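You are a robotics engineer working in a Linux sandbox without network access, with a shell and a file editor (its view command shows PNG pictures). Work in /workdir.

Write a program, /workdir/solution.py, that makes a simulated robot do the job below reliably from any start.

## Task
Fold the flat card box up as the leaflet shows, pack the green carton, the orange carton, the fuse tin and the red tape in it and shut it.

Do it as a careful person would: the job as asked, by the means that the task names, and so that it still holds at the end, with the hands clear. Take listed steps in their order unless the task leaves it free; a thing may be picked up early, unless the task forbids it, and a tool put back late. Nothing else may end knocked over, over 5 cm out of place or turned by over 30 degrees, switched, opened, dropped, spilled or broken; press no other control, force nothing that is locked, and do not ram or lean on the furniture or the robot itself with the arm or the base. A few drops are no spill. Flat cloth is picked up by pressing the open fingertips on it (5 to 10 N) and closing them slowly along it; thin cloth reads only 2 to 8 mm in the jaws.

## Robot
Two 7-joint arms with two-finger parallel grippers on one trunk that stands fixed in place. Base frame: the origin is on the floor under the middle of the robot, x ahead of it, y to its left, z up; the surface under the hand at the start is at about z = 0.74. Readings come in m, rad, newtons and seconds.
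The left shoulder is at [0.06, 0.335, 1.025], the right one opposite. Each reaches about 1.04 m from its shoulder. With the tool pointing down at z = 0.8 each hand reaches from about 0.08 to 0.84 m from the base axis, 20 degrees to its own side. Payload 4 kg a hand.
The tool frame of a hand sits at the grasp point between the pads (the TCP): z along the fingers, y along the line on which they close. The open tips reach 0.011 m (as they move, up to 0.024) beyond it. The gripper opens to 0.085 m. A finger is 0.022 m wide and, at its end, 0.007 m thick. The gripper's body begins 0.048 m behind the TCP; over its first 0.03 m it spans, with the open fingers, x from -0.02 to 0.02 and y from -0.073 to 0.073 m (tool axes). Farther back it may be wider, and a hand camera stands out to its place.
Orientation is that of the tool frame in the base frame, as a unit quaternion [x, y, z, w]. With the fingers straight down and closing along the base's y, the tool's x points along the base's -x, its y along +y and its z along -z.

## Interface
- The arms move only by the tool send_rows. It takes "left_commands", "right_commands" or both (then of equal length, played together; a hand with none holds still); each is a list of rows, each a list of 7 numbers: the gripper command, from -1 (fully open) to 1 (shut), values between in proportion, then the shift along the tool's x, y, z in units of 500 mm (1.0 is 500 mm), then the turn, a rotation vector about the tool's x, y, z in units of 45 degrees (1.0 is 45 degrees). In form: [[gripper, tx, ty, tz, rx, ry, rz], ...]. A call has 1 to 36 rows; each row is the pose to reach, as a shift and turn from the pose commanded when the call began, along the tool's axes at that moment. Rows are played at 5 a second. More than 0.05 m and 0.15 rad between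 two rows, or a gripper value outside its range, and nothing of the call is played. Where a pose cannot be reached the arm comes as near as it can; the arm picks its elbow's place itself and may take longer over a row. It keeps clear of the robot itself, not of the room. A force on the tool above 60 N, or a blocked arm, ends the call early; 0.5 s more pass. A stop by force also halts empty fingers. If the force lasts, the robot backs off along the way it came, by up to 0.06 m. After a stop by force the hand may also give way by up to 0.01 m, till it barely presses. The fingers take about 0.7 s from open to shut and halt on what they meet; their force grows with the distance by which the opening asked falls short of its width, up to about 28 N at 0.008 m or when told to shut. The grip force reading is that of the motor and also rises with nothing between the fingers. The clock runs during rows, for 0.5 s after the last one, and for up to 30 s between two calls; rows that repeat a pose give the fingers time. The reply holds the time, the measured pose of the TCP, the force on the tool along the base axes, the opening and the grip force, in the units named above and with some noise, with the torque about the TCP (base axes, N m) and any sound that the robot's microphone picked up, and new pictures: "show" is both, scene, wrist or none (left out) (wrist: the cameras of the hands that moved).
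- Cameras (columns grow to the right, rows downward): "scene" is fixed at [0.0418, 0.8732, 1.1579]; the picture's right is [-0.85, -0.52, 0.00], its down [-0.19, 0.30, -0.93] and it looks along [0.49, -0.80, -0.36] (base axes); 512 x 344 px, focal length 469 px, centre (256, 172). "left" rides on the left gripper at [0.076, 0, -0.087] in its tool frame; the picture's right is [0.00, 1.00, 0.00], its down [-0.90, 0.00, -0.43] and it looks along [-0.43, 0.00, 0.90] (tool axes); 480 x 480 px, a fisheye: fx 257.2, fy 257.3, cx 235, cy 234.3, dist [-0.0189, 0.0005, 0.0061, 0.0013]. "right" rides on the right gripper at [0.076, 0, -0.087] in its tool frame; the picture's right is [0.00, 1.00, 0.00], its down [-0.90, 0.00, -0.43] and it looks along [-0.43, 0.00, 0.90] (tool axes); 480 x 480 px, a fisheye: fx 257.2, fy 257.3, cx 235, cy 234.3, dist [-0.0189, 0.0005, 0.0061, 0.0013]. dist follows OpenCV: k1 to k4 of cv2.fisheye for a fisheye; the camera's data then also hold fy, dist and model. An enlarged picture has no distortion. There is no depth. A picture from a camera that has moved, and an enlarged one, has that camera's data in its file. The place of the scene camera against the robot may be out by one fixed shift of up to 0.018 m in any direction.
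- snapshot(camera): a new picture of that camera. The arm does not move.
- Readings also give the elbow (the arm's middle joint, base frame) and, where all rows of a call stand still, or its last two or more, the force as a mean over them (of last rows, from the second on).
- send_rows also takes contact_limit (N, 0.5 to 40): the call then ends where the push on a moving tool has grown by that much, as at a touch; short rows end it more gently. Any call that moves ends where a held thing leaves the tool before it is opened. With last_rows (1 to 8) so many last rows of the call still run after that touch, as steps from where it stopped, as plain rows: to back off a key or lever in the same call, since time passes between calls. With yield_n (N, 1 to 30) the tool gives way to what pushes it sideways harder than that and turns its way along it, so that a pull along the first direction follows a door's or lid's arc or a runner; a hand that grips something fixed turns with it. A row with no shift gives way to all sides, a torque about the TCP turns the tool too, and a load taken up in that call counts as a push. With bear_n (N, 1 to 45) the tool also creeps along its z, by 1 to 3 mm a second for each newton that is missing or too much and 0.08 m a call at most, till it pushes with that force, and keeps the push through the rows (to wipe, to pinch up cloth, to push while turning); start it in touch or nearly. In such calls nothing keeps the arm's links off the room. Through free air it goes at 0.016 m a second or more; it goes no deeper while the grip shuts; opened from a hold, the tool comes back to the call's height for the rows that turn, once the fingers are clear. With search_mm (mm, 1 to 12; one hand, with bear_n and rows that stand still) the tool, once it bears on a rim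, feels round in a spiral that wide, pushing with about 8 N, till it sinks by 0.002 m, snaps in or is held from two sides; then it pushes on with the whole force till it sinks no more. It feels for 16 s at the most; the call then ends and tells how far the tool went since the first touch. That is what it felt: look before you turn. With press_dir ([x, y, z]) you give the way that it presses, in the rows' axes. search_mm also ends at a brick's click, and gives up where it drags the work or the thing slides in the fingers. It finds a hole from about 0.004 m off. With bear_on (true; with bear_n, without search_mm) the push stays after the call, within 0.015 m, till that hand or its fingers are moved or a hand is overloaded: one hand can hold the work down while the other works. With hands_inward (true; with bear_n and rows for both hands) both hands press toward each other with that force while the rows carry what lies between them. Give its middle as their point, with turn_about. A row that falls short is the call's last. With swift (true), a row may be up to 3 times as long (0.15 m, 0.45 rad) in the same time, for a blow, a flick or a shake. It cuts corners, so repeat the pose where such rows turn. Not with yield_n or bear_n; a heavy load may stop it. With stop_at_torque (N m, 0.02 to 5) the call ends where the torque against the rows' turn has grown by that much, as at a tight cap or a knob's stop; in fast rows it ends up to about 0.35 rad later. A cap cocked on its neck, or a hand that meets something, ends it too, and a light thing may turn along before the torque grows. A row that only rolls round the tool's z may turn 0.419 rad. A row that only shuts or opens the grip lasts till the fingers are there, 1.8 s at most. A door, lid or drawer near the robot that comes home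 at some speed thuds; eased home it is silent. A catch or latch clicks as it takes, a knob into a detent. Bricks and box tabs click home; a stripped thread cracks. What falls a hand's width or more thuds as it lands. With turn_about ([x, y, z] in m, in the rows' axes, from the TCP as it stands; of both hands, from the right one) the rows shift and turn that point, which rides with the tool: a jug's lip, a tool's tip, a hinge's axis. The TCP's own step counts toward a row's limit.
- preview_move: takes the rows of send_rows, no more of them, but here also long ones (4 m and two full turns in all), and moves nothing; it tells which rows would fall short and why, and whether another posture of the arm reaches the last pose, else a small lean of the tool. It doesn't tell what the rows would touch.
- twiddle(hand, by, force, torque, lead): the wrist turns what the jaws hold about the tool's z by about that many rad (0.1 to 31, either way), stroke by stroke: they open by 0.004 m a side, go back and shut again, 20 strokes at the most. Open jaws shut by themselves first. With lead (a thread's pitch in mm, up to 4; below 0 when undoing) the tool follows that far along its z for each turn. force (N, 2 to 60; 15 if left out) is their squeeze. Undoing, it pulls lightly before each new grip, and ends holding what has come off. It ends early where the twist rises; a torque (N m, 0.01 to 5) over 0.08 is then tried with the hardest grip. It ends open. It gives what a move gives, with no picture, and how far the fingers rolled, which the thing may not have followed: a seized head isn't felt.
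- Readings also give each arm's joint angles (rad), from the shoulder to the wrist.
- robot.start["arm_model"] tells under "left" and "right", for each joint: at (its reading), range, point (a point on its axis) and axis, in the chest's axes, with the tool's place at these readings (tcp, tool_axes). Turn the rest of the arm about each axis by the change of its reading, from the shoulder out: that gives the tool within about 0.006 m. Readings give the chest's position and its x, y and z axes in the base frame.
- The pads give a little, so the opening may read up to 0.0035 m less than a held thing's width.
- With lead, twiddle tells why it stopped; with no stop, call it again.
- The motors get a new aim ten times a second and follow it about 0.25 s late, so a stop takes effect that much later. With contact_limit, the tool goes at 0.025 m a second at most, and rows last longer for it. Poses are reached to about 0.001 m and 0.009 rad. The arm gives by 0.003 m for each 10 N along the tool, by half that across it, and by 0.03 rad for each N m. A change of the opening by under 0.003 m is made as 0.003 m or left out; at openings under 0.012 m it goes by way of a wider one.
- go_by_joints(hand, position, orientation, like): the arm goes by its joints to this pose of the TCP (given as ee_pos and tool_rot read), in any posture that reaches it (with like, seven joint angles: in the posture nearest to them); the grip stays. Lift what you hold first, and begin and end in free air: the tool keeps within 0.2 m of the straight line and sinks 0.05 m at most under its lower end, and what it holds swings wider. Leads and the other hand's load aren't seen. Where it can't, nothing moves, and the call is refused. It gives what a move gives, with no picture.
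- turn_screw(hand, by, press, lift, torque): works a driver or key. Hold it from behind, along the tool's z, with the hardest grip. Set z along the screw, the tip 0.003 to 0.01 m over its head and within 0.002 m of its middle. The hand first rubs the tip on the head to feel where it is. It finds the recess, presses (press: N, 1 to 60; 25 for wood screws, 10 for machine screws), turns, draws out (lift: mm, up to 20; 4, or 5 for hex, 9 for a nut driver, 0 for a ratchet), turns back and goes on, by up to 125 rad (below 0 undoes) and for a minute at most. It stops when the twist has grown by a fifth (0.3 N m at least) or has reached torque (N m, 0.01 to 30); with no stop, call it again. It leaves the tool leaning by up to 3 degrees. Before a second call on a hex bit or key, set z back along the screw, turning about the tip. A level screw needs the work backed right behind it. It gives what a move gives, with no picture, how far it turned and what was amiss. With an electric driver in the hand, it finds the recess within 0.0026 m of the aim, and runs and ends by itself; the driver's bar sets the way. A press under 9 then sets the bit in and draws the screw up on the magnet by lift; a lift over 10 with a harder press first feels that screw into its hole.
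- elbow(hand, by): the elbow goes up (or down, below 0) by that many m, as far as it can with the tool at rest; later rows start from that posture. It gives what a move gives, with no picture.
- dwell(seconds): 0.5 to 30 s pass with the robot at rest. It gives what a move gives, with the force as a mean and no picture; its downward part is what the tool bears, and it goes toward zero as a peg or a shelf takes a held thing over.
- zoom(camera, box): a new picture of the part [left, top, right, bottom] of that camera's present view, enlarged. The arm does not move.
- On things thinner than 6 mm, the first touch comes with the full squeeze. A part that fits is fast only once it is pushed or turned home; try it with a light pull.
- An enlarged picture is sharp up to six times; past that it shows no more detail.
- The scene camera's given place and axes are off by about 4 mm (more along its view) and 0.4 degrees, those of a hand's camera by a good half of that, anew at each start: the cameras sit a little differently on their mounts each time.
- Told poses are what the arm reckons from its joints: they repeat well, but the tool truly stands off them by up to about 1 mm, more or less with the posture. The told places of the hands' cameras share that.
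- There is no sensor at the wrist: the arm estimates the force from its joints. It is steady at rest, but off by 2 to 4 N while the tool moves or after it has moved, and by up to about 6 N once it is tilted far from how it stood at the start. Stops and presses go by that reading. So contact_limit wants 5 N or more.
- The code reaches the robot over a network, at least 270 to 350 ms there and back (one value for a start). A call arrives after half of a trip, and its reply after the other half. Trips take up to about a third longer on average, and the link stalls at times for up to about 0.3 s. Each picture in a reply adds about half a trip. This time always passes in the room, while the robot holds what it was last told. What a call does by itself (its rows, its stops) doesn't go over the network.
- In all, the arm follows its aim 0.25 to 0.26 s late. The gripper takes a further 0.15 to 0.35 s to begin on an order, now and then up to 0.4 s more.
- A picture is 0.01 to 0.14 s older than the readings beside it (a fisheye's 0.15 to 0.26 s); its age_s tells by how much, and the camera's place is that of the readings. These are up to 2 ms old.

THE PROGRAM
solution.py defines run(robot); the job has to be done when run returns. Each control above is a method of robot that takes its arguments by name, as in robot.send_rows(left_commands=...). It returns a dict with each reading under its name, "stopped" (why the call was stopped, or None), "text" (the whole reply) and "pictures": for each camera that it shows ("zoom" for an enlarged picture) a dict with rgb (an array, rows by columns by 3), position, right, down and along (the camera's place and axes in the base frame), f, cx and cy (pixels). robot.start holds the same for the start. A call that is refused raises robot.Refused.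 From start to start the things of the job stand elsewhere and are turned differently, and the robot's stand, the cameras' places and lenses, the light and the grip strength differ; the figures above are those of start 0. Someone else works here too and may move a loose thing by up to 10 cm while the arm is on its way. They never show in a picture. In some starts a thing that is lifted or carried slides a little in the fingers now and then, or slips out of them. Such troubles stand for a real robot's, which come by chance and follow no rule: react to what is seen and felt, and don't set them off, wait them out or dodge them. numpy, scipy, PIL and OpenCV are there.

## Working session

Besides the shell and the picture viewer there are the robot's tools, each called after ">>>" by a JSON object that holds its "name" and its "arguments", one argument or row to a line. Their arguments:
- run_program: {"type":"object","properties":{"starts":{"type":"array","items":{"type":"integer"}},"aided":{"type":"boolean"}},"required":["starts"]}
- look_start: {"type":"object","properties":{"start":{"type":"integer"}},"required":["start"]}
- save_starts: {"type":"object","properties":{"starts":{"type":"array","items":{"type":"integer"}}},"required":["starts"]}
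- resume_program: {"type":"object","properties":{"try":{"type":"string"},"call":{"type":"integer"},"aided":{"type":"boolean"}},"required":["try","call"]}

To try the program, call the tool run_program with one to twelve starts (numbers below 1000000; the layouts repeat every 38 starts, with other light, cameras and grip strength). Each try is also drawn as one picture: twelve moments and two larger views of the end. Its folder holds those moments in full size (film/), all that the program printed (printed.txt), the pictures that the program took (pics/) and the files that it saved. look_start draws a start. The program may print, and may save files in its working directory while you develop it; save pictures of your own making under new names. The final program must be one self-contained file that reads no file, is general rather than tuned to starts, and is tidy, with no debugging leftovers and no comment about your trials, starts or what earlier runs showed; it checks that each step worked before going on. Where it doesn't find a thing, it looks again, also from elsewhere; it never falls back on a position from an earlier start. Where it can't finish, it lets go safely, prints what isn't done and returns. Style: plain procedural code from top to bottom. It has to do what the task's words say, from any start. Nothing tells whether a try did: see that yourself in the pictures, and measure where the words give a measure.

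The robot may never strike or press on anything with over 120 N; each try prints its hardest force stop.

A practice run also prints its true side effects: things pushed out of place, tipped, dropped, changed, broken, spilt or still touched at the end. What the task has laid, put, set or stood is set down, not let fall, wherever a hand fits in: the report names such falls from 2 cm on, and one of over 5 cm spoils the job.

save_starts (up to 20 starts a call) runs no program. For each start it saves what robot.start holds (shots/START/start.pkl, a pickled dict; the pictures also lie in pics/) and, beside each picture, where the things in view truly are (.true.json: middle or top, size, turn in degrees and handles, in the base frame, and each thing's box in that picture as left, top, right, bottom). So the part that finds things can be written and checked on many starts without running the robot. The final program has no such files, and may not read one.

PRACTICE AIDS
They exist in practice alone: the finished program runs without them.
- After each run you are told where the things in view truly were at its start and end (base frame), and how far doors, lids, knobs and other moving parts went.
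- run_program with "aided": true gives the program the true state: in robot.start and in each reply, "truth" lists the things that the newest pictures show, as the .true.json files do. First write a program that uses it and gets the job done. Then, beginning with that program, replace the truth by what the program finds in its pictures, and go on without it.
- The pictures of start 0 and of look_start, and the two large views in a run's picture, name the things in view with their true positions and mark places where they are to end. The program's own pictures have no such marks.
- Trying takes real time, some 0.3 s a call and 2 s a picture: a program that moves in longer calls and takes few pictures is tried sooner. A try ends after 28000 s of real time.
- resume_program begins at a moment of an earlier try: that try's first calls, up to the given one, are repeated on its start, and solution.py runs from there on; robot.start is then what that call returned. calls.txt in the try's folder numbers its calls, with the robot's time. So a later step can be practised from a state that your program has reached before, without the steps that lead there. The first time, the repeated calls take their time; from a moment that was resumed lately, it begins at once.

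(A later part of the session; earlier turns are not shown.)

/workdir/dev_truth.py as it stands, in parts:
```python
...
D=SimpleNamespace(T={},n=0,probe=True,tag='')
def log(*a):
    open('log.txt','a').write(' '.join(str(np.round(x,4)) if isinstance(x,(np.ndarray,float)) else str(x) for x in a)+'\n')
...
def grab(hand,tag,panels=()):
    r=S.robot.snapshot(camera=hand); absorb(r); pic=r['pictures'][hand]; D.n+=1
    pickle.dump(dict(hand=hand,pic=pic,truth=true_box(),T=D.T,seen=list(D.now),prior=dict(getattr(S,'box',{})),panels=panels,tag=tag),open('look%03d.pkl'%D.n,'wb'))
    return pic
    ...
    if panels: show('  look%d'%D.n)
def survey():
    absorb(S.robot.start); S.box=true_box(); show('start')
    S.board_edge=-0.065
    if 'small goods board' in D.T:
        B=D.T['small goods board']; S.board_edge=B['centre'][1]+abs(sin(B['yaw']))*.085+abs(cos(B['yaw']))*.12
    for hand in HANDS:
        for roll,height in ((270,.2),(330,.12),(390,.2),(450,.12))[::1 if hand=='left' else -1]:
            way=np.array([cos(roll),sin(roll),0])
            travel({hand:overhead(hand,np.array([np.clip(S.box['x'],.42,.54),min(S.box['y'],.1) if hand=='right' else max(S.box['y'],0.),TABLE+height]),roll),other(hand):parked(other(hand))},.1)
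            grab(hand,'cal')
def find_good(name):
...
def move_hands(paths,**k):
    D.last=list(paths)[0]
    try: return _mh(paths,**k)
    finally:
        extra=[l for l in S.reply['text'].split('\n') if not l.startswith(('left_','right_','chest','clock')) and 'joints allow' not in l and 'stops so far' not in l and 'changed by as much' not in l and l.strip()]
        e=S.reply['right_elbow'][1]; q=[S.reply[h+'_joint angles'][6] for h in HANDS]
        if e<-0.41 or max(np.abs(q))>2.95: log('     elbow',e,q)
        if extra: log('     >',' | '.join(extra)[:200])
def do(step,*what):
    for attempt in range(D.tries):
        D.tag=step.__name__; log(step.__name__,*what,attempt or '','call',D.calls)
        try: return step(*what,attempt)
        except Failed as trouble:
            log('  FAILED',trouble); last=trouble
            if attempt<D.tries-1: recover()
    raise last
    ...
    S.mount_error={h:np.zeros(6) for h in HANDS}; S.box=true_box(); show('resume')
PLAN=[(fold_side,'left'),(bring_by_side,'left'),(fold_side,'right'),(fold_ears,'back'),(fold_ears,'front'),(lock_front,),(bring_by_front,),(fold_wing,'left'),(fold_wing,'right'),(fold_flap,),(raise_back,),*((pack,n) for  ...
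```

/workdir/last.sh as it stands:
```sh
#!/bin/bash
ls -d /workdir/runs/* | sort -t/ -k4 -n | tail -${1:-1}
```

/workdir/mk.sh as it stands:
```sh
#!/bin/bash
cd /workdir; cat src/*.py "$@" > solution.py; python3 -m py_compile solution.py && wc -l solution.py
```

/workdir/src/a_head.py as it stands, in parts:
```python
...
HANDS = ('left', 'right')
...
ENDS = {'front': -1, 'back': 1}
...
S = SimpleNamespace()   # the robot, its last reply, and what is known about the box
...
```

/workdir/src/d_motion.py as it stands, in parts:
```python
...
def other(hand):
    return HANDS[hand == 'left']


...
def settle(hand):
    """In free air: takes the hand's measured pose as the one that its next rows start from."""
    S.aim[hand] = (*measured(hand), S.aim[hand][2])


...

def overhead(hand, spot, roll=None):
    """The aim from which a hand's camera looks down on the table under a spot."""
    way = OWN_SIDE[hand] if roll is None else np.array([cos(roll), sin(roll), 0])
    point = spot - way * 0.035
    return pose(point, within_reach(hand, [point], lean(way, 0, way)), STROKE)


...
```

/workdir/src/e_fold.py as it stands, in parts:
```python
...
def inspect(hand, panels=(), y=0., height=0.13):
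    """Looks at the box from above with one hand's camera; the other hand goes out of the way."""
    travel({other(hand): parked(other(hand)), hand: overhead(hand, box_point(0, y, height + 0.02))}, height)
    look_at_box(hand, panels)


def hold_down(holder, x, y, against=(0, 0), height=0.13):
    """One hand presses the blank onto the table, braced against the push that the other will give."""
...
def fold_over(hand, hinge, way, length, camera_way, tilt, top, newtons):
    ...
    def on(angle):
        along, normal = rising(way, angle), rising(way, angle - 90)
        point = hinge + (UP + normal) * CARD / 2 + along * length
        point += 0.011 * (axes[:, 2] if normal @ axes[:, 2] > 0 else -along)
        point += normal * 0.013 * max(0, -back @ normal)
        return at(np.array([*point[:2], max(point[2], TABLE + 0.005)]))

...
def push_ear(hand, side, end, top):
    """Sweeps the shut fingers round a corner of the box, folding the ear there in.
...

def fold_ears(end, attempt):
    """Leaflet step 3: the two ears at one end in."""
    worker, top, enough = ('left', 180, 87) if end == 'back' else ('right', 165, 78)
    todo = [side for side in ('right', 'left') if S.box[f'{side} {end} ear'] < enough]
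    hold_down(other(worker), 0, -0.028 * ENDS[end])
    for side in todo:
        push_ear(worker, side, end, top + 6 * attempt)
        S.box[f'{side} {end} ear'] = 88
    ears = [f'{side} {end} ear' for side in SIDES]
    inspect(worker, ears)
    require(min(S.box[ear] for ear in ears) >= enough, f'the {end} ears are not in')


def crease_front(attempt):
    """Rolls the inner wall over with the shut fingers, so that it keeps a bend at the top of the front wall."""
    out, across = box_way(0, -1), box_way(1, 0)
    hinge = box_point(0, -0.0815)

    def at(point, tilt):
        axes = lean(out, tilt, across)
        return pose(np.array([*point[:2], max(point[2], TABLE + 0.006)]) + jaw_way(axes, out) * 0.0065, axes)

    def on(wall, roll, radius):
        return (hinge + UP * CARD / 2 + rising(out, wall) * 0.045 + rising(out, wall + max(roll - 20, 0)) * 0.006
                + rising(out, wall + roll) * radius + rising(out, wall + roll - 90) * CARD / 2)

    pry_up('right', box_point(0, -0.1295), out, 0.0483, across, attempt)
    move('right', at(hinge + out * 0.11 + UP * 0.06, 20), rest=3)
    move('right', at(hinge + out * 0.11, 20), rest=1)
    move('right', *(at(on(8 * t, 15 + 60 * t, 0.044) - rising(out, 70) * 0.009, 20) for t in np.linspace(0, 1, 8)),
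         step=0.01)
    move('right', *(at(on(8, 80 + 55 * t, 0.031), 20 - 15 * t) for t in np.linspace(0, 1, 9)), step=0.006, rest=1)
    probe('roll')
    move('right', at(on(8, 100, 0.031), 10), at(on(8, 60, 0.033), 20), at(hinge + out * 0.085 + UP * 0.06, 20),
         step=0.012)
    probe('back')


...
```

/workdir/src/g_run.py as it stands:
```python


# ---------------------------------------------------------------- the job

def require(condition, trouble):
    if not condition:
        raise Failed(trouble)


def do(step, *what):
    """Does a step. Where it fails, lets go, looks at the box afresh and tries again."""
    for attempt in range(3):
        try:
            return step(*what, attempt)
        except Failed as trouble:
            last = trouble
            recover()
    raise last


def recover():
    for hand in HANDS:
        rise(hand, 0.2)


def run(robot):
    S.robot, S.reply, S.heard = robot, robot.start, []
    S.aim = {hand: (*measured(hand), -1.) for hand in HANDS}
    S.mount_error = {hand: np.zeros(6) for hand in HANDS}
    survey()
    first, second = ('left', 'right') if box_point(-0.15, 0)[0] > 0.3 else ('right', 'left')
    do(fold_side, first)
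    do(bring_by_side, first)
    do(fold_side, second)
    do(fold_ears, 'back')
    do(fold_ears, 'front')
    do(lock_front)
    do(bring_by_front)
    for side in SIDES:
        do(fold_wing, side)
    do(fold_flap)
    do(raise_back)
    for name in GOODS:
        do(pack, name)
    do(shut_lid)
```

>>> {"name": "resume_program", "arguments": {
  "try": "runs/036_start0",
  "call": 48,
  "aided": true
}}

```text
start 0: the program ran to its end; ended at 730 s after 292 calls; force stops 0; side effects: spares lid is still touched; picture: runs/037_start0/film.png
truly, at the start (base frame, m): flat card box middle [0.536, 0.192, 0.741], turned -12.0 degrees; green carton middle [0.474, -0.293, 0.765], turned -124.0 degrees; flat card box inside top [0.537, 0.194, 0.743], turned -12.0 degrees; orange carton middle [0.404, -0.246, 0.763], turned -124.0 degrees; fuse tin middle [0.539, -0.196, 0.761], turned 146.0 degrees; red tape middle [0.469, -0.149, 0.76], turned 146.0 degrees; small goods board middle [0.473, -0.218, 0.745], turned 146.0 degrees; flat card box left front ear middle [0.398, 0.112, 0.741], turned to -0.0 degrees (shut 90.0, open 0.0); flat card box front wall middle [0.515, 0.09, 0.741], turned to -0.0 degrees (shut 90.0, open 0.0); flat card box wall top middle [0.51, 0.065, 0.741], turned to -0.0 degrees (shut 90.0, open 0.0); flat card box left side middle [0.42, 0.217, 0.741], turned to 0.0 degrees (shut 90.0, open 0.0); flat card box inner wall middle [0.504, 0.04, 0.741], turned to 0.0 degrees (shut 90.0, open 0.0); flat card box left back ear middle [0.441, 0.318, 0.741], turned to 0.0 degrees (shut 90.0, open 0.0); flat card box right front ear middle [0.631, 0.063, 0.741], turned to -0.0 degrees (shut 90.0, open 0.0); flat card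 box back wall middle [0.558, 0.294, 0.741], turned to -0.0 degrees (shut 90.0, open 0.0); flat card box right side middle [0.653, 0.168, 0.741], turned to 0.0 degrees (shut 90.0, open 0.0)
truly, at the end (base frame, m): flat card box middle [0.521, 0.043, 0.741], turned 2.0 degrees; green carton middle [0.482, 0.015, 0.757], turned 2.0 degrees; flat card box inside top [0.521, 0.044, 0.743], turned 2.0 degrees; orange carton middle [0.563, 0.019, 0.755], turned 2.0 degrees; fuse tin middle [0.482, 0.076, 0.753], turned 148.0 degrees; red tape middle [0.556, 0.079, 0.752], turned 148.0 degrees; flat card box lid middle [0.521, 0.067, 0.838], turned to 47.0 degrees (shut 90.0, open 0.0); flat card box wall top middle [0.524, -0.036, 0.786], turned to 93.4 degrees (shut 90.0, open 0.0); flat card box front wall middle [0.524, -0.039, 0.764], turned to 89.4 degrees (shut 90.0, open 0.0); flat card box inner wall middle [0.523, -0.032, 0.764], turned to 85.7 degrees (shut 90.0, open 0.0); flat card box left lid wing middle [0.432, 0.051, 0.827], turned to 99.0 degrees (shut 90.0, open 0.0); flat card box lid flap middle [0.523, -0.008, 0.887], turned to 49.3 degrees (shut 90.0, open 0.0); flat card box back wall middle [0.519, 0.124, 0.764], turned to 90.7 degrees (shut 90.0, open 0.0); flat card box right lid wing middle [0.61, 0.056, 0.827], turned to 99.3 degrees (shut 90.0, open 0.0); flat card box left back ear middle [0.448, 0.117, 0.764], turned to 93.4 degrees (shut 90.0, open 0.0); flat card box right back ear middle [0.59, 0.121, 0.764], turned to 93.2 degrees (shut 90.0, open 0.0)
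truly, parts that move: flat card box left front ear turns from 90 (shut) to 0 (open) degrees: -0 at the start, -77.4 to 165.9 on the way, 89.6 at the end; flat card box front wall turns from 90 (shut) to 0 (open) degrees: -0 at the start, -0 to 90.6 on the way, 89.4 at the end; flat card box wall top turns from 90 (shut) to 0 (open) degrees: -0 at the start, -0 to 119.9 on the way, 93.4 at the end; flat card box left side turns from 90 (shut) to 0 (open) degrees: 0 at the start, 0 to 160.5 on the way, 90.2 at the end; flat card box inner wall turns from 90 (shut) to 0 (open) degrees: 0 at the start, 0 to 109.9 on the way, 85.7 at the end; flat card box left back ear turns from 90 (shut) to 0 (open) degrees: 0 at the start, -77.3 to 172 on the way, 93.4 at the end; flat card box right front ear turns from 90 (shut) to 0 (open) degrees: -0 at the start, -40.1 to 160.5 on the way, 89.6 at the end; flat card box back wall turns from 90 (shut) to 0 (open) degrees: -0 at the start, -0.1 to 90.7 on the way, 90.7 at the end
```

```bash
cd /workdir; cat $(./last.sh)/log.txt
```

```text
resume (0.520,0.144,0.0)  LS=90 LFE=-40 LBE=-40
fold_side right  call 50
   .top F[6 1 9] w0.0 tip[77 25 23]   RS=137 RFE=-5 RBE=-5
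   .pressed F[ 2  2 23] w0.0 tip[78 24 13]   RS=150 RFE=-40 RBE=-40
  look102 (0.519,0.142,0.3)  RS=87 RFE=-22 RBE=-22
fold_ears back  call 73
   .ear F[-8  3  2] w0.0 tip[85 43  9]   RS=78 RBE=172
   .ear F[10  2 -3] w0.0 tip[-83  43  10]   LS=82 LBE=172 RBE=94
  look104 (0.517,0.140,0.3)  LBE=94
fold_ears front  call 93
   .ear F[-1 -3  1] w0.0 tip[ 76 -47   9]   RS=80 RFE=160
   .ear F[ 2 -1  1] w0.0 tip[-78 -46   9]   LFE=166 RS=77 RFE=86
  look106 (0.516,0.142,0.6)  LFE=89
lock_front  call 113
   .roll F[ 1 -3  5] w0.0 tip[   1 -106   33]   WT=120 IW=12
   .back F[1 0 1] w0.0 tip[   0 -173   58]   WT=63 IW=4
   .up F[ 1 -4  3] w86.1 tip[  1 -46  61]   FW=88 WT=60 LFE=95 RFE=103
     elbow -0.4212 [-0.775, -0.075]
     > stopped in row 9 (right hand): the held thing left the tool; the commanded pose is now the measured one
   .d4 F[0 0 3] w38.4 tip[  1 -63  26]   WT=98 IW=25 LS=90 LFE=91 RS=92 RFE=92
     > stopped in row 9 (right hand): the held thing left the tool; the commanded pose is now the measured one
   .d5 F[2 1 2] w32.5 tip[ -1 -71   5]   IW=58 RFE=90
   .d6 F[-5 -8 -1] w13.7 tip[ -1 -78  10]  tilt1 FW=91 WT=70 IW=110
   .tilt0 F[ 1  2 -8] w9.1 tip[ -1 -78  11]  tilt1 
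   .tilt-6 F[ 0  2 -4] w10.4 tip[  0 -78  14]  tilt2 WT=74 IW=106
     > heard: click, click
   .tilt-14 F[-3  0 -1] w15.2 tip[  0 -81  13]  tilt1 WT=81 IW=100
  look108 (0.518,0.141,1.0)  WT=94 IW=86
bring_by_front  call 161
fold_wing left  call 171
   .top F[ 0 -1  8] w0.0 tip[-76 214  12]   LLW=148
   .pressed F[ 1  0 15] w0.0 tip[-73 214   5]   LLW=172
  look112 (0.519,0.063,0.0)  LLW=99
fold_wing right  call 194
   .top F[3 2 6] w0.0 tip[ 80 215  15]   RLW=142
   .pressed F[-4  1 15] w0.0 tip[ 77 215   5]   RLW=172
  look114 (0.519,0.062,0.0)  RLW=99
fold_flap  call 217
  look116 (0.519,0.062,1.0)  LF=50
raise_back  call 237
   .lifted F[ 0  2 -1] w34.8 tip[-82 210 125]   
   .raised F[ 0  3 -2] w0.0 tip[ -1  82 167]   BW=86 lid=10
  look118 (0.518,0.060,1.0)  BW=34 lid=-0
pack green carton  call 260
   .grip F[1 0 2] w37.6 tip[ -50 -352   14]   
   .down F[ 1 -1  3] w37.6 tip[-40 -27   6]   
pack orange carton  call 274
   .grip F[1 0 2] w39.5 tip[-120 -304   14]   
   .down F[ 0 -1  3] w39.5 tip[ 40 -26   6]   
pack fuse tin  call 289
   .grip F[ 0 -1  1] w44.1 tip[  18 -256   13]   
   .down F[ 0 -1  3] w44.1 tip[-37  33   6]   
pack red tape  call 304
   .grip F[ 1 -1  2] w52.1 tip[ -52 -208   12]   
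   .down F[ 0 -2  5] w52.1 tip[36 33  4]   
shut_lid  call 319
   .up F[ 1  2 -3] w0.0 tip[  0  90 131]  tilt2 BW=84 lid=6
   .lid55 F[-1  3 -1] w0.0 tip[-1 10 98]   BW=91 lid=54
     elbow -0.4301 [-0.833, -0.052]
     > the right upper arm leant on something, up to 21 N | stopped in row 4 (right hand): the arm was blocked (upper arm on something outside); the commanded pose is now the measured one
  FAILED stopped in row 4 (right hand): the arm was blocked (upper arm on something outside); the commanded pose is now the measured one
     elbow -0.4301 [-1.047, -0.052]
     > the right upper arm leant on something, up to 7 N
     elbow -0.4199 [-1.045, -0.145]
     > the right upper arm leant on something, up to 21 N
shut_lid 1 call 331
     elbow -0.4109 [-0.621, -0.056]
     elbow -0.4109 [-0.429, -0.056]
     elbow -0.4109 [-0.689, -0.056]
   .up F[ 1  2 -1] w0.0 tip[ -1  90 130]   BW=65 lid=30
     elbow -0.4109 [-0.833, -0.056]
   .lid55 F[1 2 0] w0.0 tip[ 0 10 98]   BW=91 lid=50
     elbow -0.4189 [-0.831, 0.056]
     > the right upper arm leant on something, up to 53 N | hardest press of base, trunk or arm so far: 50 N | stopped in row 4 (right hand): the arm was blocked (upper arm on something outside); the command
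  FAILED stopped in row 4 (right hand): the arm was blocked (upper arm on something outside); the commanded pose is now the measured one
GAVE UP stopped in row 4 (right hand): the arm was blocked (upper arm on something outside); the commanded pose is now the measured one
```

```bash
cd /workdir; python3 - <<'E'
s=open('/workdir/src/d_motion.py').read()
s=s.replace('''def overhead(''','''def tuck_elbow():
    """Swings the right elbow inward, since the room's wall is close on that side. The hand must be in free air."""
    joints = np.array(S.reply['right_joint angles'])
    swing = 0.7 - joints[2]
    if swing > 0.4:
        try:
            S.reply = S.robot.go_by_joints(
                hand='right', position=S.reply['right_ee_pos'], orientation=S.reply['right_tool_rot'],
                like=list(joints + swing * np.array([0.75, 0, 1, 0, -0.35, 0, 0.35])))
        except S.robot.Refused:
            S.reply = S.robot.elbow(hand='right', by=0.2)
        settle('right')


def overhead(''')
open('/workdir/src/d_motion.py','w').write(s)
s=open('/workdir/src/e_fold.py').read()
s=s.replace('''height + 0.02))}, height)
''','''height + 0.02))}, height)
    tuck_elbow()
''')
s=s.replace("point += 0.011 * (axes[:, 2] if normal @ axes[:, 2] > 0 else -along)","point += np.interp(angle, (110, 150), (0.011, 0.005)) * (axes[:, 2] if normal @ axes[:, 2] > 0 else -along)")
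a=s.index('def fold_ears'); b=s.index('def crease_front')
s=s[:a]+'''def fold_ears(end, top, enough, attempt):
    """Leaflet step 3: the two ears at one end in, pushed to `top` so that they stay at `enough` degrees."""
    worker = 'left' if end == 'back' else 'right'
    ears = {side: f'{side} {end} ear' for side in ('right', 'left')}
    todo = [side for side, ear in ears.items() if S.box[ear] < enough + 3]
    if todo:
        hold_down(other(worker), 0, -0.028 * ENDS[end])
        for side in todo:
            push_ear(worker, side, end, top + 5 * attempt)
            S.box[ears[side]] = enough + 6
        inspect(worker, list(ears.values()))
    require(min(S.box[ear] for ear in ears.values()) >= enough, f'the {end} ears are not in')


'''+s[b:]
open('/workdir/src/e_fold.py','w').write(s)
s=open('/workdir/src/g_run.py').read()
s=s.replace('''    do(fold_ears, 'back')
    do(fold_ears, 'front')
''','''    do(fold_ears, 'back', 165, 72)
    do(fold_ears, 'front', 165, 76)
''').replace('''    do(bring_by_front)
''','''    do(fold_ears, 'back', 180, 88)
    do(bring_by_front)
''')
open('/workdir/src/g_run.py','w').write(s)
s=open('/workdir/dev_truth.py').read()
s=s.replace("(fold_ears,'back'),(fold_ears,'front'),(lock_front,),","(fold_ears,'back',165,72),(fold_ears,'front',165,76),(lock_front,),(fold_ears,'back',180,88),")
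s=s.replace("            grab(hand,'cal')","            if hand=='left' or roll==270: tuck_elbow()\n            grab(hand,'cal')")
s=s.replace("    for hand in HANDS:\n        for roll","    log('q',S.reply['right_joint angles'],S.reply['left_joint angles'])\n    for hand in HANDS:\n        for roll")
s=s.replace("if e<-0.41 or","if e<-0.385 or")
s=s.replace("if 'joints allow'","if 'joints allow'").replace("and 'changed by as much' not in l","and 'changed by as much' not in l and 'left the tool' not in l")
s+='''
_te=tuck_elbow
def tuck_elbow():
    a=S.reply['right_joint angles'][2],S.reply['right_elbow'][1]; c=D.calls; _te()
    if D.calls>c: log('     tuck',a,'->',S.reply['right_joint angles'][2],S.reply['right_elbow'][1])
'''
open('/workdir/dev_truth.py','w').write(s)
E
sed -i 's/^    survey()$/    tuck_elbow()\n    survey()/' src/g_run.py; ./mk.sh dev_truth.py
```

```text
1039 solution.py
```

>>> {"name": "run_program", "arguments": {
  "starts": [33,17,13],
  "aided": true
}}

```text
start 33: the program ran to its end; ended at 804 s after 381 calls; force stops 0; side effects: none; picture: runs/038_start33/film.png
truly, at the start (base frame, m): flat card box middle [0.509, 0.113, 0.741], turned -74.0 degrees; green carton middle [0.509, -0.263, 0.765], turned -65.0 degrees; flat card box inside top [0.511, 0.113, 0.743], turned -74.0 degrees; orange carton middle [0.433, -0.298, 0.763], turned -65.0 degrees; fuse tin middle [0.461, -0.156, 0.761], turned -155.0 degrees; red tape middle [0.384, -0.191, 0.76], turned -155.0 degrees; small goods board middle [0.445, -0.224, 0.745], turned -155.0 degrees; flat card box front wall middle [0.409, 0.084, 0.741], turned to -0.0 degrees (shut 90.0, open 0.0); flat card box wall top middle [0.384, 0.076, 0.741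], turned to -0.0 degrees (shut 90.0, open 0.0); flat card box inner wall middle [0.36, 0.069, 0.741], turned to 0.0 degrees (shut 90.0, open 0.0); flat card box right front ear middle [0.44, -0.031, 0.741], turned to -0.0 degrees (shut 90.0, open 0.0); flat card box right side middle [0.543, -0.001, 0.741], turned to 0.0 degrees (shut 90.0, open 0.0); flat card box left front ear middle [0.373, 0.197, 0.741], turned to -0.0 degrees (shut 90.0, open 0.0); flat card box left side middle [0.476, 0.227, 0.741], turned to 0.0 degrees (shut 90.0, open 0.0); flat card box back wall middle [0.609, 0.142, 0.741], turned to -0.0 degrees (shut 90.0, open 0.0); flat card box right back ear middle [0.642, 0.028, 0.741], turned to 0.0 degrees (shut 90.0, open 0.0)
truly, at the end (base frame, m): flat card box middle [0.517, 0.05, 0.741], turned 0.0 degrees; flat card box inside top [0.517, 0.052, 0.743], turned 0.0 degrees; red tape middle [0.554, 0.083, 0.752], turned -155.0 degrees; flat card box lid middle [0.517, 0.058, 0.786], turned to 92.8 degrees (shut 90.0, open 0.0); flat card box back wall middle [0.517, 0.133, 0.764], turned to 87.2 degrees (shut 90.0, open 0.0); flat card box right back ear middle [0.588, 0.129, 0.764], turned to 89.3 degrees (shut 90.0, open 0.0); flat card box left back ear middle [0.445, 0.129, 0.764], turned to 89.3 degrees (shut 90.0, open 0.0); flat card box right lid wing middle [0.606, 0.055, 0.769], turned to 99.0 degrees (shut 90.0, open 0.0); flat card box wall top middle [0.517, -0.028, 0.786], turned to 92.2 degrees (shut 90.0, open 0.0); flat card box left lid wing middle [0.428, 0.054, 0.769], turned to 99.0 degrees (shut 90.0, open 0.0); flat card box lid flap middle [0.517, -0.02, 0.768], turned to 86.7 degrees (shut 90.0, open 0.0);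 flat card box right side middle [0.614, 0.051, 0.764], turned to 89.4 degrees (shut 90.0, open 0.0); flat card box left side middle [0.42, 0.05, 0.764], turned to 89.4 degrees (shut 90.0, open 0.0); flat card box inner wall middle [0.517, -0.024, 0.764], turned to 86.9 degrees (shut 90.0, open 0.0); flat card box front wall middle [0.517, -0.031, 0.764], turned to 89.3 degrees (shut 90.0, open 0.0); small goods board middle [0.445, -0.224, 0.745], turned -155.0 degrees
truly, parts that move: flat card box front wall turns from 90 (shut) to 0 (open) degrees: -0 at the start, -0 to 90.6 on the way, 89.3 at the end; flat card box wall top turns from 90 (shut) to 0 (open) degrees: -0 at the start, -0 to 119 on the way, 92.2 at the end; flat card box inner wall turns from 90 (shut) to 0 (open) degrees: 0 at the start, 0 to 109.7 on the way, 86.9 at the end; flat card box right front ear turns from 90 (shut) to 0 (open) degrees: -0 at the start, -76.9 to 164.1 on the way, 89.6 at the end; flat card box right side turns from 90 (shut) to 0 (open) degrees: 0 at the start, 0 to 160.4 on the way, 89.4 at the end; flat card box left front ear turns from 90 (shut) to 0 (open) degrees: -0 at the start, -78.8 to 164.5 on the way, 89.6 at the end; flat card box left side turns from 90 (shut) to 0 (open) degrees: 0 at the start, 0 to 160.9 on the way, 89.4 at the end; flat card box back wall turns from 90 (shut) to 0 (open) degrees: -0 at the start, -0.2 to 90.8 on the way, 87.2 at the end

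start 17: the program ran to its end; ended at 756 s after 370 calls; force stops 0; side effects: none; picture: runs/038_start17/film.png
truly, at the start (base frame, m): flat card box middle [0.372, 0.089, 0.741], turned 11.0 degrees; green carton middle [0.42, -0.358, 0.765], turned -93.0 degrees; flat card box inside top [0.371, 0.091, 0.743], turned 11.0 degrees; orange carton middle [0.336, -0.355, 0.763], turned -93.0 degrees; fuse tin middle [0.425, -0.242, 0.761], turned 177.0 degrees; red tape middle [0.341, -0.238, 0.76], turned 177.0 degrees; flat card box front wall middle [0.391, -0.013, 0.741], turned to -0.0 degrees (shut 90.0, open 0.0); flat card box wall top middle [0.396, -0.039, 0.741], turned to -0.0 degrees (shut 90.0, open 0.0); flat card box inner wall middle [0.401, -0.064, 0.741], turned to 0.0 degrees (shut 90.0, open 0.0); flat card box left front ear middle [0.275, -0.038, 0.741], turned to -0.0 degrees (shut 90.0, open 0.0); flat card box left side middle [0.255, 0.067, 0.741], turned to 0.0 degrees (shut 90.0, open 0.0); flat card box right front ear middle [0.509, 0.007, 0.741], turned to -0.0 degrees (shut 90.0, open 0.0); flat card box right side middle [0.489, 0.111, 0.741], turned to 0.0 degrees (shut 90.0, open 0.0); small goods board middle [0.381, -0.295, 0.745], turned 177.0 degrees; flat card box back wall middle [0.352, 0.191, 0.741], turned to -0.0 degrees (shut 90.0, open 0.0); flat card box left back ear middle [0.235, 0.168, 0.741], turned to 0.0 degrees (shut 90.0, open 0.0)
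truly, at the end (base frame, m): flat card box middle [0.515, 0.031, 0.741], turned 1.0 degrees; flat card box inside top [0.515, 0.032, 0.743], turned 1.0 degrees; red tape middle [0.551, 0.065, 0.752], turned 179.0 degrees; flat card box lid middle [0.515, 0.038, 0.787], turned to 92.4 degrees (shut 90.0, open 0.0); flat card box back wall middle [0.514, 0.113, 0.764], turned to 87.2 degrees (shut 90.0, open 0.0); flat card box right back ear middle [0.585, 0.11, 0.764], turned to 89.4 degrees (shut 90.0, open 0.0); flat card box left back ear middle [0.443, 0.108, 0.764], turned to 89.4 degrees (shut 90.0, open 0.0); flat card box right lid wing middle [0.605, 0.036, 0.77], turned to 98.9 degrees (shut 90.0, open 0.0); flat card box left lid wing middle [0.426, 0.033, 0.77], turned to 98.9 degrees (shut 90.0, open 0.0); flat card box wall top middle [0.517, -0.048, 0.786], turned to 93.2 degrees (shut 90.0, open 0.0); flat card box lid flap middle [0.517, -0.039, 0.769], turned to 87.0 degrees (shut 90.0, open 0.0); flat card box right side middle [0.612, 0.032, 0.764], turned to 89.6 degrees (shut 90.0, open 0.0); flat card box left side middle [0.419, 0.029, 0.764], turned to 89.6 degrees (shut 90.0, open 0.0); flat card box inner wall middle [0.517, -0.044, 0.764], turned to 85.9 degrees (shut 90.0, open 0.0); flat card box front wall middle [0.517, -0.051, 0.764], turned to 89.4 degrees (shut 90.0, open 0.0); box leaflet middle [0.842, 0.063, 0.873], turned -95.0 degrees
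truly, parts that move: flat card box front wall turns from 90 (shut) to 0 (open) degrees: -0 at the start, -0 to 90.6 on the way, 89.4 at the end; flat card box wall top turns from 90 (shut) to 0 (open) degrees: -0 at the start, -0 to 119.2 on the way, 93.2 at the end; flat card box inner wall turns from 90 (shut) to 0 (open) degrees: 0 at the start, 0 to 107 on the way, 85.9 at the end; flat card box left front ear turns from 90 (shut) to 0 (open) degrees: -0 at the start, -78.6 to 165.7 on the way, 89.6 at the end; flat card box left side turns from 90 (shut) to 0 (open) degrees: 0 at the start, 0 to 160.8 on the way, 89.6 at the end; flat card box right front ear turns from 90 (shut) to 0 (open) degrees: -0 at the start, -77.2 to 164 on the way, 89.6 at the end; flat card box right side turns from 90 (shut) to 0 (open) degrees: 0 at the start, 0 to 160.4 on the way, 89.6 at the end; flat card box back wall turns from 90 (shut) to 0 (open) degrees: -0 at the start, -0.2 to 90.8 on the way, 87.2 at the end

start 13: the program ran to its end; ended at 792 s after 380 calls; force stops 0; side effects: none; picture: runs/038_start13/film.png
truly, at the start (base frame, m): flat card box middle [0.443, 0.097, 0.741], turned -125.0 degrees; green carton middle [0.432, -0.14, 0.765], turned -11.0 degrees; flat card box inside top [0.445, 0.097, 0.743], turned -125.0 degrees; orange carton middle [0.416, -0.223, 0.763], turned -11.0 degrees; fuse tin middle [0.317, -0.118, 0.761], turned -101.0 degrees; red tape middle [0.301, -0.201, 0.76], turned -101.0 degrees; small goods board middle [0.363, -0.17, 0.745], turned -101.0 degrees; flat card box back wall middle [0.529, 0.038, 0.741], turned to -0.0 degrees (shut 90.0, open 0.0); flat card box right side middle [0.375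, 0.0, 0.741], turned to 0.0 degrees (shut 90.0, open 0.0); flat card box front wall middle [0.358, 0.157, 0.741], turned to -0.0 degrees (shut 90.0, open 0.0); flat card box left side middle [0.512, 0.195, 0.741], turned to 0.0 degrees (shut 90.0, open 0.0); flat card box right lid wing middle [0.55, -0.11, 0.741], turned to 0.0 degrees (shut 90.0, open 0.0); flat card box right back ear middle [0.46, -0.059, 0.741], turned to 0.0 degrees (shut 90.0, open 0.0); flat card box wall top middle [0.337, 0.172, 0.741], turned to -0.0 degrees (shut 90.0, open 0.0); flat card box left back ear middle [0.596, 0.136, 0.741], turned to 0.0 degrees (shut 90.0, open 0.0); flat card box right front ear middle [0.288, 0.061, 0.741], turned to -0.0 degrees (shut 90.0, open 0.0)
truly, at the end (base frame, m): flat card box middle [0.511, 0.058, 0.741], turned 1.0 degrees; green carton middle [0.47, 0.031, 0.757], turned 1.0 degrees; flat card box inside top [0.51, 0.06, 0.743], turned 1.0 degrees; orange carton middle [0.377, -0.179, 0.763], turned -9.0 degrees; fuse tin middle [0.472, 0.091, 0.753], turned -100.0 degrees; red tape middle [0.31, -0.201, 0.76], turned -104.0 degrees; flat card box lid middle [0.51, 0.065, 0.787], turned to 92.7 degrees (shut 90.0, open 0.0); flat card box back wall middle [0.509, 0.141, 0.764], turned to 87.2 degrees (shut 90.0, open 0.0); flat card box right back ear middle [0.58, 0.138, 0.764], turned to 89.4 degrees (shut 90.0, open 0.0); flat card box left back ear middle [0.438, 0.135, 0.764], turned to 89.4 degrees (shut 90.0, open 0.0); flat card box right lid wing middle [0.6, 0.064, 0.77], turned to 98.4 degrees (shut 90.0, open 0.0); flat card box left lid wing middle [0.421, 0.061, 0.77], turned to 98.9 degrees (shut 90.0, open 0.0); flat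 card box wall top middle [0.512, -0.02, 0.786], turned to 93.2 degrees (shut 90.0, open 0.0); flat card box right side middle [0.607, 0.06, 0.764], turned to 89.6 degrees (shut 90.0, open 0.0); flat card box lid flap middle [0.512, -0.012, 0.769], turned to 86.8 degrees (shut 90.0, open 0.0); flat card box left side middle [0.414, 0.056, 0.764], turned to 89.6 degrees (shut 90.0, open 0.0)
truly, parts that move: flat card box back wall turns from 90 (shut) to 0 (open) degrees: -0 at the start, -0.1 to 90.8 on the way, 87.2 at the end; flat card box right side turns from 90 (shut) to 0 (open) degrees: 0 at the start, 0 to 160.2 on the way, 89.6 at the end; flat card box front wall turns from 90 (shut) to 0 (open) degrees: -0 at the start, -0 to 90.6 on the way, 89.4 at the end; flat card box left side turns from 90 (shut) to 0 (open) degrees: 0 at the start, 0 to 160.9 on the way, 89.6 at the end; flat card box right lid wing turns from 90 (shut) to 0 (open) degrees: 0 at the start, 0 to 172 on the way, 98.4 at the end; flat card box right back ear turns from 90 (shut) to 0 (open) degrees: 0 at the start, -76.2 to 172 on the way, 89.4 at the end; flat card box wall top turns from 90 (shut) to 0 (open) degrees: -0 at the start, -0 to 120.7 on the way, 93.2 at the end; flat card box left back ear turns from 90 (shut) to 0 (open) degrees: 0 at the start, -78.6 to 172 on the way, 89.4 at the end
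```

```bash
cd /workdir; for d in $(./last.sh 3); do echo "=== $d"; grep -v '^   \.\(top\|grip\|d4\|d5\|tilt0\|back\|lifted\)' $d/log.txt | sed -E 's/ F\[[^]]*\] w[0-9.]+ tip\[[^]]*\]//' | tr '\n' '|' | tr -s ' '; echo; done
```

```text
=== /workdir/runs/038_start13
 tuck (-0.752, -0.394) -> 0.119 -0.3117|start (0.443,0.097,-124.8) |q [0.218, 0.264, 0.119, 1.609, -0.028, 1.272, 3.042] [0.344, 0.401, -0.339, 1.349, 0.133, 1.412, 2.463]|fold_side left call 18| .pressed LS=161 LFE=-79 LBE=-79| look10 (0.442,0.096,-124.8) LS=92 LFE=-42 LBE=-42|bring_by_side left call 41|fold_side right call 52| .pressed RS=160 RFE=-76 RBE=-76| look14 (0.517,0.147,0.3) RS=91 RFE=-39 RBE=-39|fold_ears back 165 72 call 75| .ear RS=83 RBE=164| .ear LS=84 LBE=164 RBE=88| look16 (0.515,0.146,0.3) LBE=88|fold_ears front 165 76 call 95| .ear RS=85 RFE=164| .ear LFE=164 RFE=88| look18 (0.514,0.146,0.0) LFE=88|lock_front call 115| .roll WT=121 IW=12| .up FW=87 LFE=92 RFE=93| .d6 WT=72 IW=108| .tilt-6 WT=75 IW=105| > heard: click, click| .tilt-14 WT=80 IW=100| look20 (0.515,0.147,0.3) WT=94 IW=85|fold_ears back 180 88 call 163| .ear RS=90 RBE=172| .ear LBE=172 RBE=97| look22 (0.512,0.144,1.1) LBE=98|bring_by_front call 183|fold_wing left call 193| .pressed LLW=172| look26 (0.517,0.069,0.0) LLW=100|fold_wing right call 216| .pressed RLW=172| look28 (0.516,0.066,1.0) RLW=99|fold_flap call 239| look30 (0.515,0.064,1.0) LF=50|raise_back call 259| .raised BW=86 lid=10| look32 (0.512,0.062,1.0) BW=34 lid=-0|pack green carton call 282| .down |pack orange carton call 296| .down |pack fuse tin call 311| .down |pack red tape call 326| FAILED the thing slipped out of the fingers|pack red tape 1 call 336| .down |shut_lid call 350| .up tilt4 BW=83 lid=6| .lid55 BW=91 lid=54| .lid68 lid=66| .fold BW=85 lid=77 LF=110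 LBE=90 RBE=90| .tuck lid=83 LF=108| .free LF=91| .down lid=93 LF=87| look38 (0.511,0.058,1.0) |
=== /workdir/runs/038_start17
 tuck (-1.084, -0.1162) -> -0.949 -0.0509|start (0.372,0.089,10.9) |q [-2.011, -0.796, -0.949, 1.958, -0.627, 1.688, -1.991] [0.763, 0.356, -0.019, 1.552, 0.007, 1.232, 2.36]| tuck (-1.695, -0.1109) -> 0.833 -0.238|fold_side right call 18| .pressed RS=160 RFE=-77 RBE=-77| look10 (0.371,0.090,10.2) RS=91 RFE=-40 RBE=-40|bring_by_side right call 41|fold_side left call 51| .pressed LS=161 LFE=-79 LBE=-78| look14 (0.519,0.089,-0.5) LS=92 LFE=-42 LBE=-42|fold_ears back 165 72 call 74| .ear RS=82 RBE=163| .ear LS=85 LBE=165 RBE=87| look16 (0.518,0.087,-0.8) LBE=88|fold_ears front 165 76 call 94| .ear RS=84 RFE=164| .ear LFE=165 RFE=88| look18 (0.516,0.089,-0.6) LFE=88|lock_front call 114| .roll WT=119 IW=12| .up FW=86 WT=66 LFE=91 RFE=92| elbow -0.405 [-0.703, 0.684]| .d6 WT=74 IW=106| .tilt-6 WT=78 IW=102| > heard: click, click| .tilt-14 WT=80 IW=100| look20 (0.517,0.089,-0.8) WT=94 IW=85|fold_ears back 180 88 call 162| .ear RS=90 RBE=172| .ear LS=90 LBE=172 RBE=96| look22 (0.515,0.087,-0.5) LBE=97|bring_by_front call 182|fold_wing left call 192| .pressed LLW=172| look26 (0.517,0.038,0.0) LLW=100|fold_wing right call 215| .pressed RLW=172| look28 (0.518,0.037,1.0) RLW=100|fold_flap call 238| look30 (0.518,0.036,1.0) LF=49|raise_back call 258| .raised BW=86 lid=10| look32 (0.516,0.034,1.0) BW=34 lid=-0|pack green carton call 281| .down |pack orange carton call 295| .down |pack fuse tin call 310| .down |pack red tape call 325| .down |shut_lid call 340| .up tilt2 BW=84 lid=6| .lid55 BW=91 lid=54| elbow -0.3951 [-0.813, 0.279]| elbow -0.395 [-0.827, 0.281]| .lid68 lid=66| .fold BW=85 lid=77 LF=106 LBE=89 RBE=89| .tuck lid=84| .free LF=91| .down lid=92 LF=87|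 look37 (0.515,0.031,1.0) |
=== /workdir/runs/038_start33
 tuck (-0.96, -0.416) -> 0.278 -0.2869|start (0.509,0.113,-73.7) |q [0.384, 0.307, 0.278, 1.543, -0.086, 1.306, 3.049] [0.342, 0.401, -0.353, 1.3, 0.136, 1.463, 2.457]|fold_side left call 18| .pressed LS=161 LFE=-79 LBE=-79| look10 (0.509,0.111,-74.0) LS=93 LFE=-42 LBE=-42|bring_by_side left call 41|fold_side right call 52| .pressed RS=160 RFE=-77 RBE=-77| look14 (0.519,0.135,0.6) RS=91 RFE=-40 RBE=-40|fold_ears back 165 72 call 75| .ear RS=85 RBE=163| .ear LS=85 LBE=164 RBE=88| look16 (0.517,0.133,0.5) LBE=89|fold_ears front 165 76 call 95| .ear RFE=164| .ear LFE=164 RFE=88| look18 (0.516,0.134,0.5) LFE=88|lock_front call 115| .roll WT=119 IW=12| .up FW=86 LFE=90 RFE=91| .d6 FW=91 WT=72 IW=109| .tilt-6 WT=76 IW=104| > heard: click, click| .tilt-14 WT=79 IW=101| look20 (0.518,0.135,1.1) WT=93 IW=86|fold_ears back 180 88 call 163| .ear RS=89 RBE=172| .ear LS=89 LBE=172 RBE=97| look22 (0.516,0.133,1.8) LBE=98|bring_by_front call 183|fold_wing left call 193| .pressed LLW=172| look26 (0.519,0.054,0.0) LLW=100|fold_wing right call 216| .pressed RLW=172| look28 (0.519,0.054,0.0) RLW=100|fold_flap call 239| look30 (0.519,0.053,0.0) LF=50|raise_back call 259| .raised BW=86 lid=10| look32 (0.518,0.052,0.0) BW=34 lid=-0|pack green carton call 282| .down |pack orange carton call 296| .down |pack fuse tin call 311| FAILED the thing slipped out of the fingers|pack fuse tin 1 call 322| .down |pack red tape call 336| .down |shut_lid call 351| .up tilt3 BW=83 lid=6| .lid55 BW=91 lid=54| .lid68 lid=66| .fold BW=85 lid=76 LF=104 LBE=89 RBE=89| .tuck lid=83| .free LF=91| .down lid=93 LF=87| look38 (0.517,0.050,0.1) |
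```

```bash
cd /workdir
python3 - <<'E'
import pickle,numpy as np
for s in range(38):
    d=pickle.load(open(f'shots/{s}/start.pkl','rb')); r=np.array(d['right_joint angles']); l=np.array(d['left_joint angles'])
    print(s,'R',np.round(r[[0,1,2,4,5,6]],1).tolist(),round(d['right_elbow'][1],2),'L',np.round(l[[1,2,6]],1).tolist(),end=' | ' if s%2==0 else '\n')
E
```

```text
0 R [-0.4, 0.4, -0.7, 0.2, 1.3, 2.8] -0.39 L [0.4, -0.8, 2.4] | 1 R [0.4, 0.3, 0.9, -0.2, 1.3, -2.6] -0.3 L [0.4, -0.0, 2.3]
2 R [0.8, 0.5, 1.2, -0.5, 1.4, -2.7] -0.18 L [0.5, -0.3, 2.4] | 3 R [0.6, 0.5, 1.1, -0.4, 1.5, -2.7] -0.22 L [0.5, -0.5, 2.6]
4 R [0.2, 0.2, 0.7, -0.1, 1.4, -2.6] -0.32 L [0.4, -0.5, 2.2] | 5 R [-0.4, 0.4, -0.7, 0.3, 1.2, 2.7] -0.39 L [0.6, -0.6, 2.5]
6 R [0.6, 0.5, 0.9, -0.4, 1.3, -2.8] -0.22 L [0.4, -0.4, 2.5] | 7 R [-0.5, 0.3, -0.8, 0.3, 1.4, 2.8] -0.4 L [0.4, -0.5, 2.4]
8 R [0.6, 0.5, 1.1, -0.4, 1.4, -2.6] -0.22 L [0.3, -0.2, 2.4] | 9 R [0.6, 0.4, 1.2, -0.4, 1.4, -2.6] -0.23 L [0.3, -0.0, 2.4]
10 R [0.6, 0.3, 1.1, -0.2, 1.4, -2.6] -0.27 L [0.7, -0.1, 2.5] | 11 R [-0.5, 0.5, -1.0, 0.4, 1.4, 2.6] -0.42 L [0.3, -0.6, 2.5]
12 R [0.6, 0.4, 1.1, -0.3, 1.3, -2.6] -0.25 L [0.4, -0.4, 2.5] | 13 R [-0.4, 0.4, -0.8, 0.2, 1.3, 2.8] -0.39 L [0.4, -0.3, 2.5]
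14 R [0.5, 0.5, 0.9, -0.4, 1.3, -2.7] -0.24 L [0.3, -0.1, 2.4] | 15 R [0.5, 0.5, 0.9, -0.4, 1.3, -2.7] -0.25 L [0.6, -0.5, 2.5]
16 R [-0.5, 0.6, -1.0, 0.5, 1.3, 2.6] -0.44 L [0.4, -0.5, 2.5] | 17 R [-1.8, -0.5, -1.1, -0.5, 1.5, -2.3] -0.12 L [0.4, -0.0, 2.4]
18 R [-0.5, 0.5, -1.0, 0.4, 1.3, 2.6] -0.42 L [0.6, -0.6, 2.5] | 19 R [0.5, 0.4, 1.0, -0.3, 1.4, -2.7] -0.26 L [0.3, -0.4, 2.2]
20 R [-0.4, 0.4, -0.7, 0.3, 1.2, 2.7] -0.39 L [0.4, -0.4, 2.5] | 21 R [0.3, 0.5, 1.0, -0.4, 1.5, -2.4] -0.28 L [0.4, -0.4, 2.2]
22 R [-0.3, 0.5, -0.8, 0.4, 1.2, 2.5] -0.4 L [0.6, -0.9, 2.5] | 23 R [-0.7, 0.7, -1.2, 0.6, 1.4, 2.6] -0.51 L [0.4, -0.1, 2.3]
24 R [0.5, 0.5, 0.9, -0.4, 1.3, -2.8] -0.23 L [0.4, -0.4, 2.4] | 25 R [0.7, 0.4, 1.2, -0.4, 1.4, -2.6] -0.22 L [0.5, -0.3, 2.4]
26 R [0.7, 0.7, 1.3, -0.7, 1.4, -2.4] -0.17 L [0.5, -0.5, 2.6] | 27 R [0.6, 0.7, 1.2, -0.6, 1.4, -2.4] -0.2 L [0.6, -0.8, 2.5]
28 R [0.5, 0.4, 1.0, -0.3, 1.5, -2.7] -0.26 L [0.6, -0.4, 2.5] | 29 R [0.5, 0.5, 0.9, -0.4, 1.3, -2.8] -0.23 L [0.3, -0.8, 2.5]
30 R [0.7, 0.6, 1.4, -0.6, 1.5, -2.4] -0.18 L [0.5, -0.4, 2.4] | 31 R [0.5, 0.7, 1.2, -0.7, 1.5, -2.5] -0.2 L [0.4, -0.3, 2.5]
32 R [0.5, 0.4, 0.9, -0.3, 1.4, -2.7] -0.26 L [0.6, -0.6, 2.5] | 33 R [-0.4, 0.5, -1.0, 0.4, 1.4, 2.6] -0.42 L [0.4, -0.4, 2.5]
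34 R [0.4, 0.7, 1.2, -0.6, 1.5, -2.4] -0.24 L [0.4, -0.1, 2.3] | 35 R [0.5, 0.4, 1.0, -0.3, 1.4, -2.7] -0.26 L [0.6, -0.5, 2.5]
36 R [0.4, 0.3, 1.0, -0.3, 1.2, -2.5] -0.28 L [0.6, -0.3, 2.5] | 37 R [0.5, 0.5, 0.9, -0.4, 1.3, -2.7] -0.24 L [0.3, -0.4, 2.5]
```

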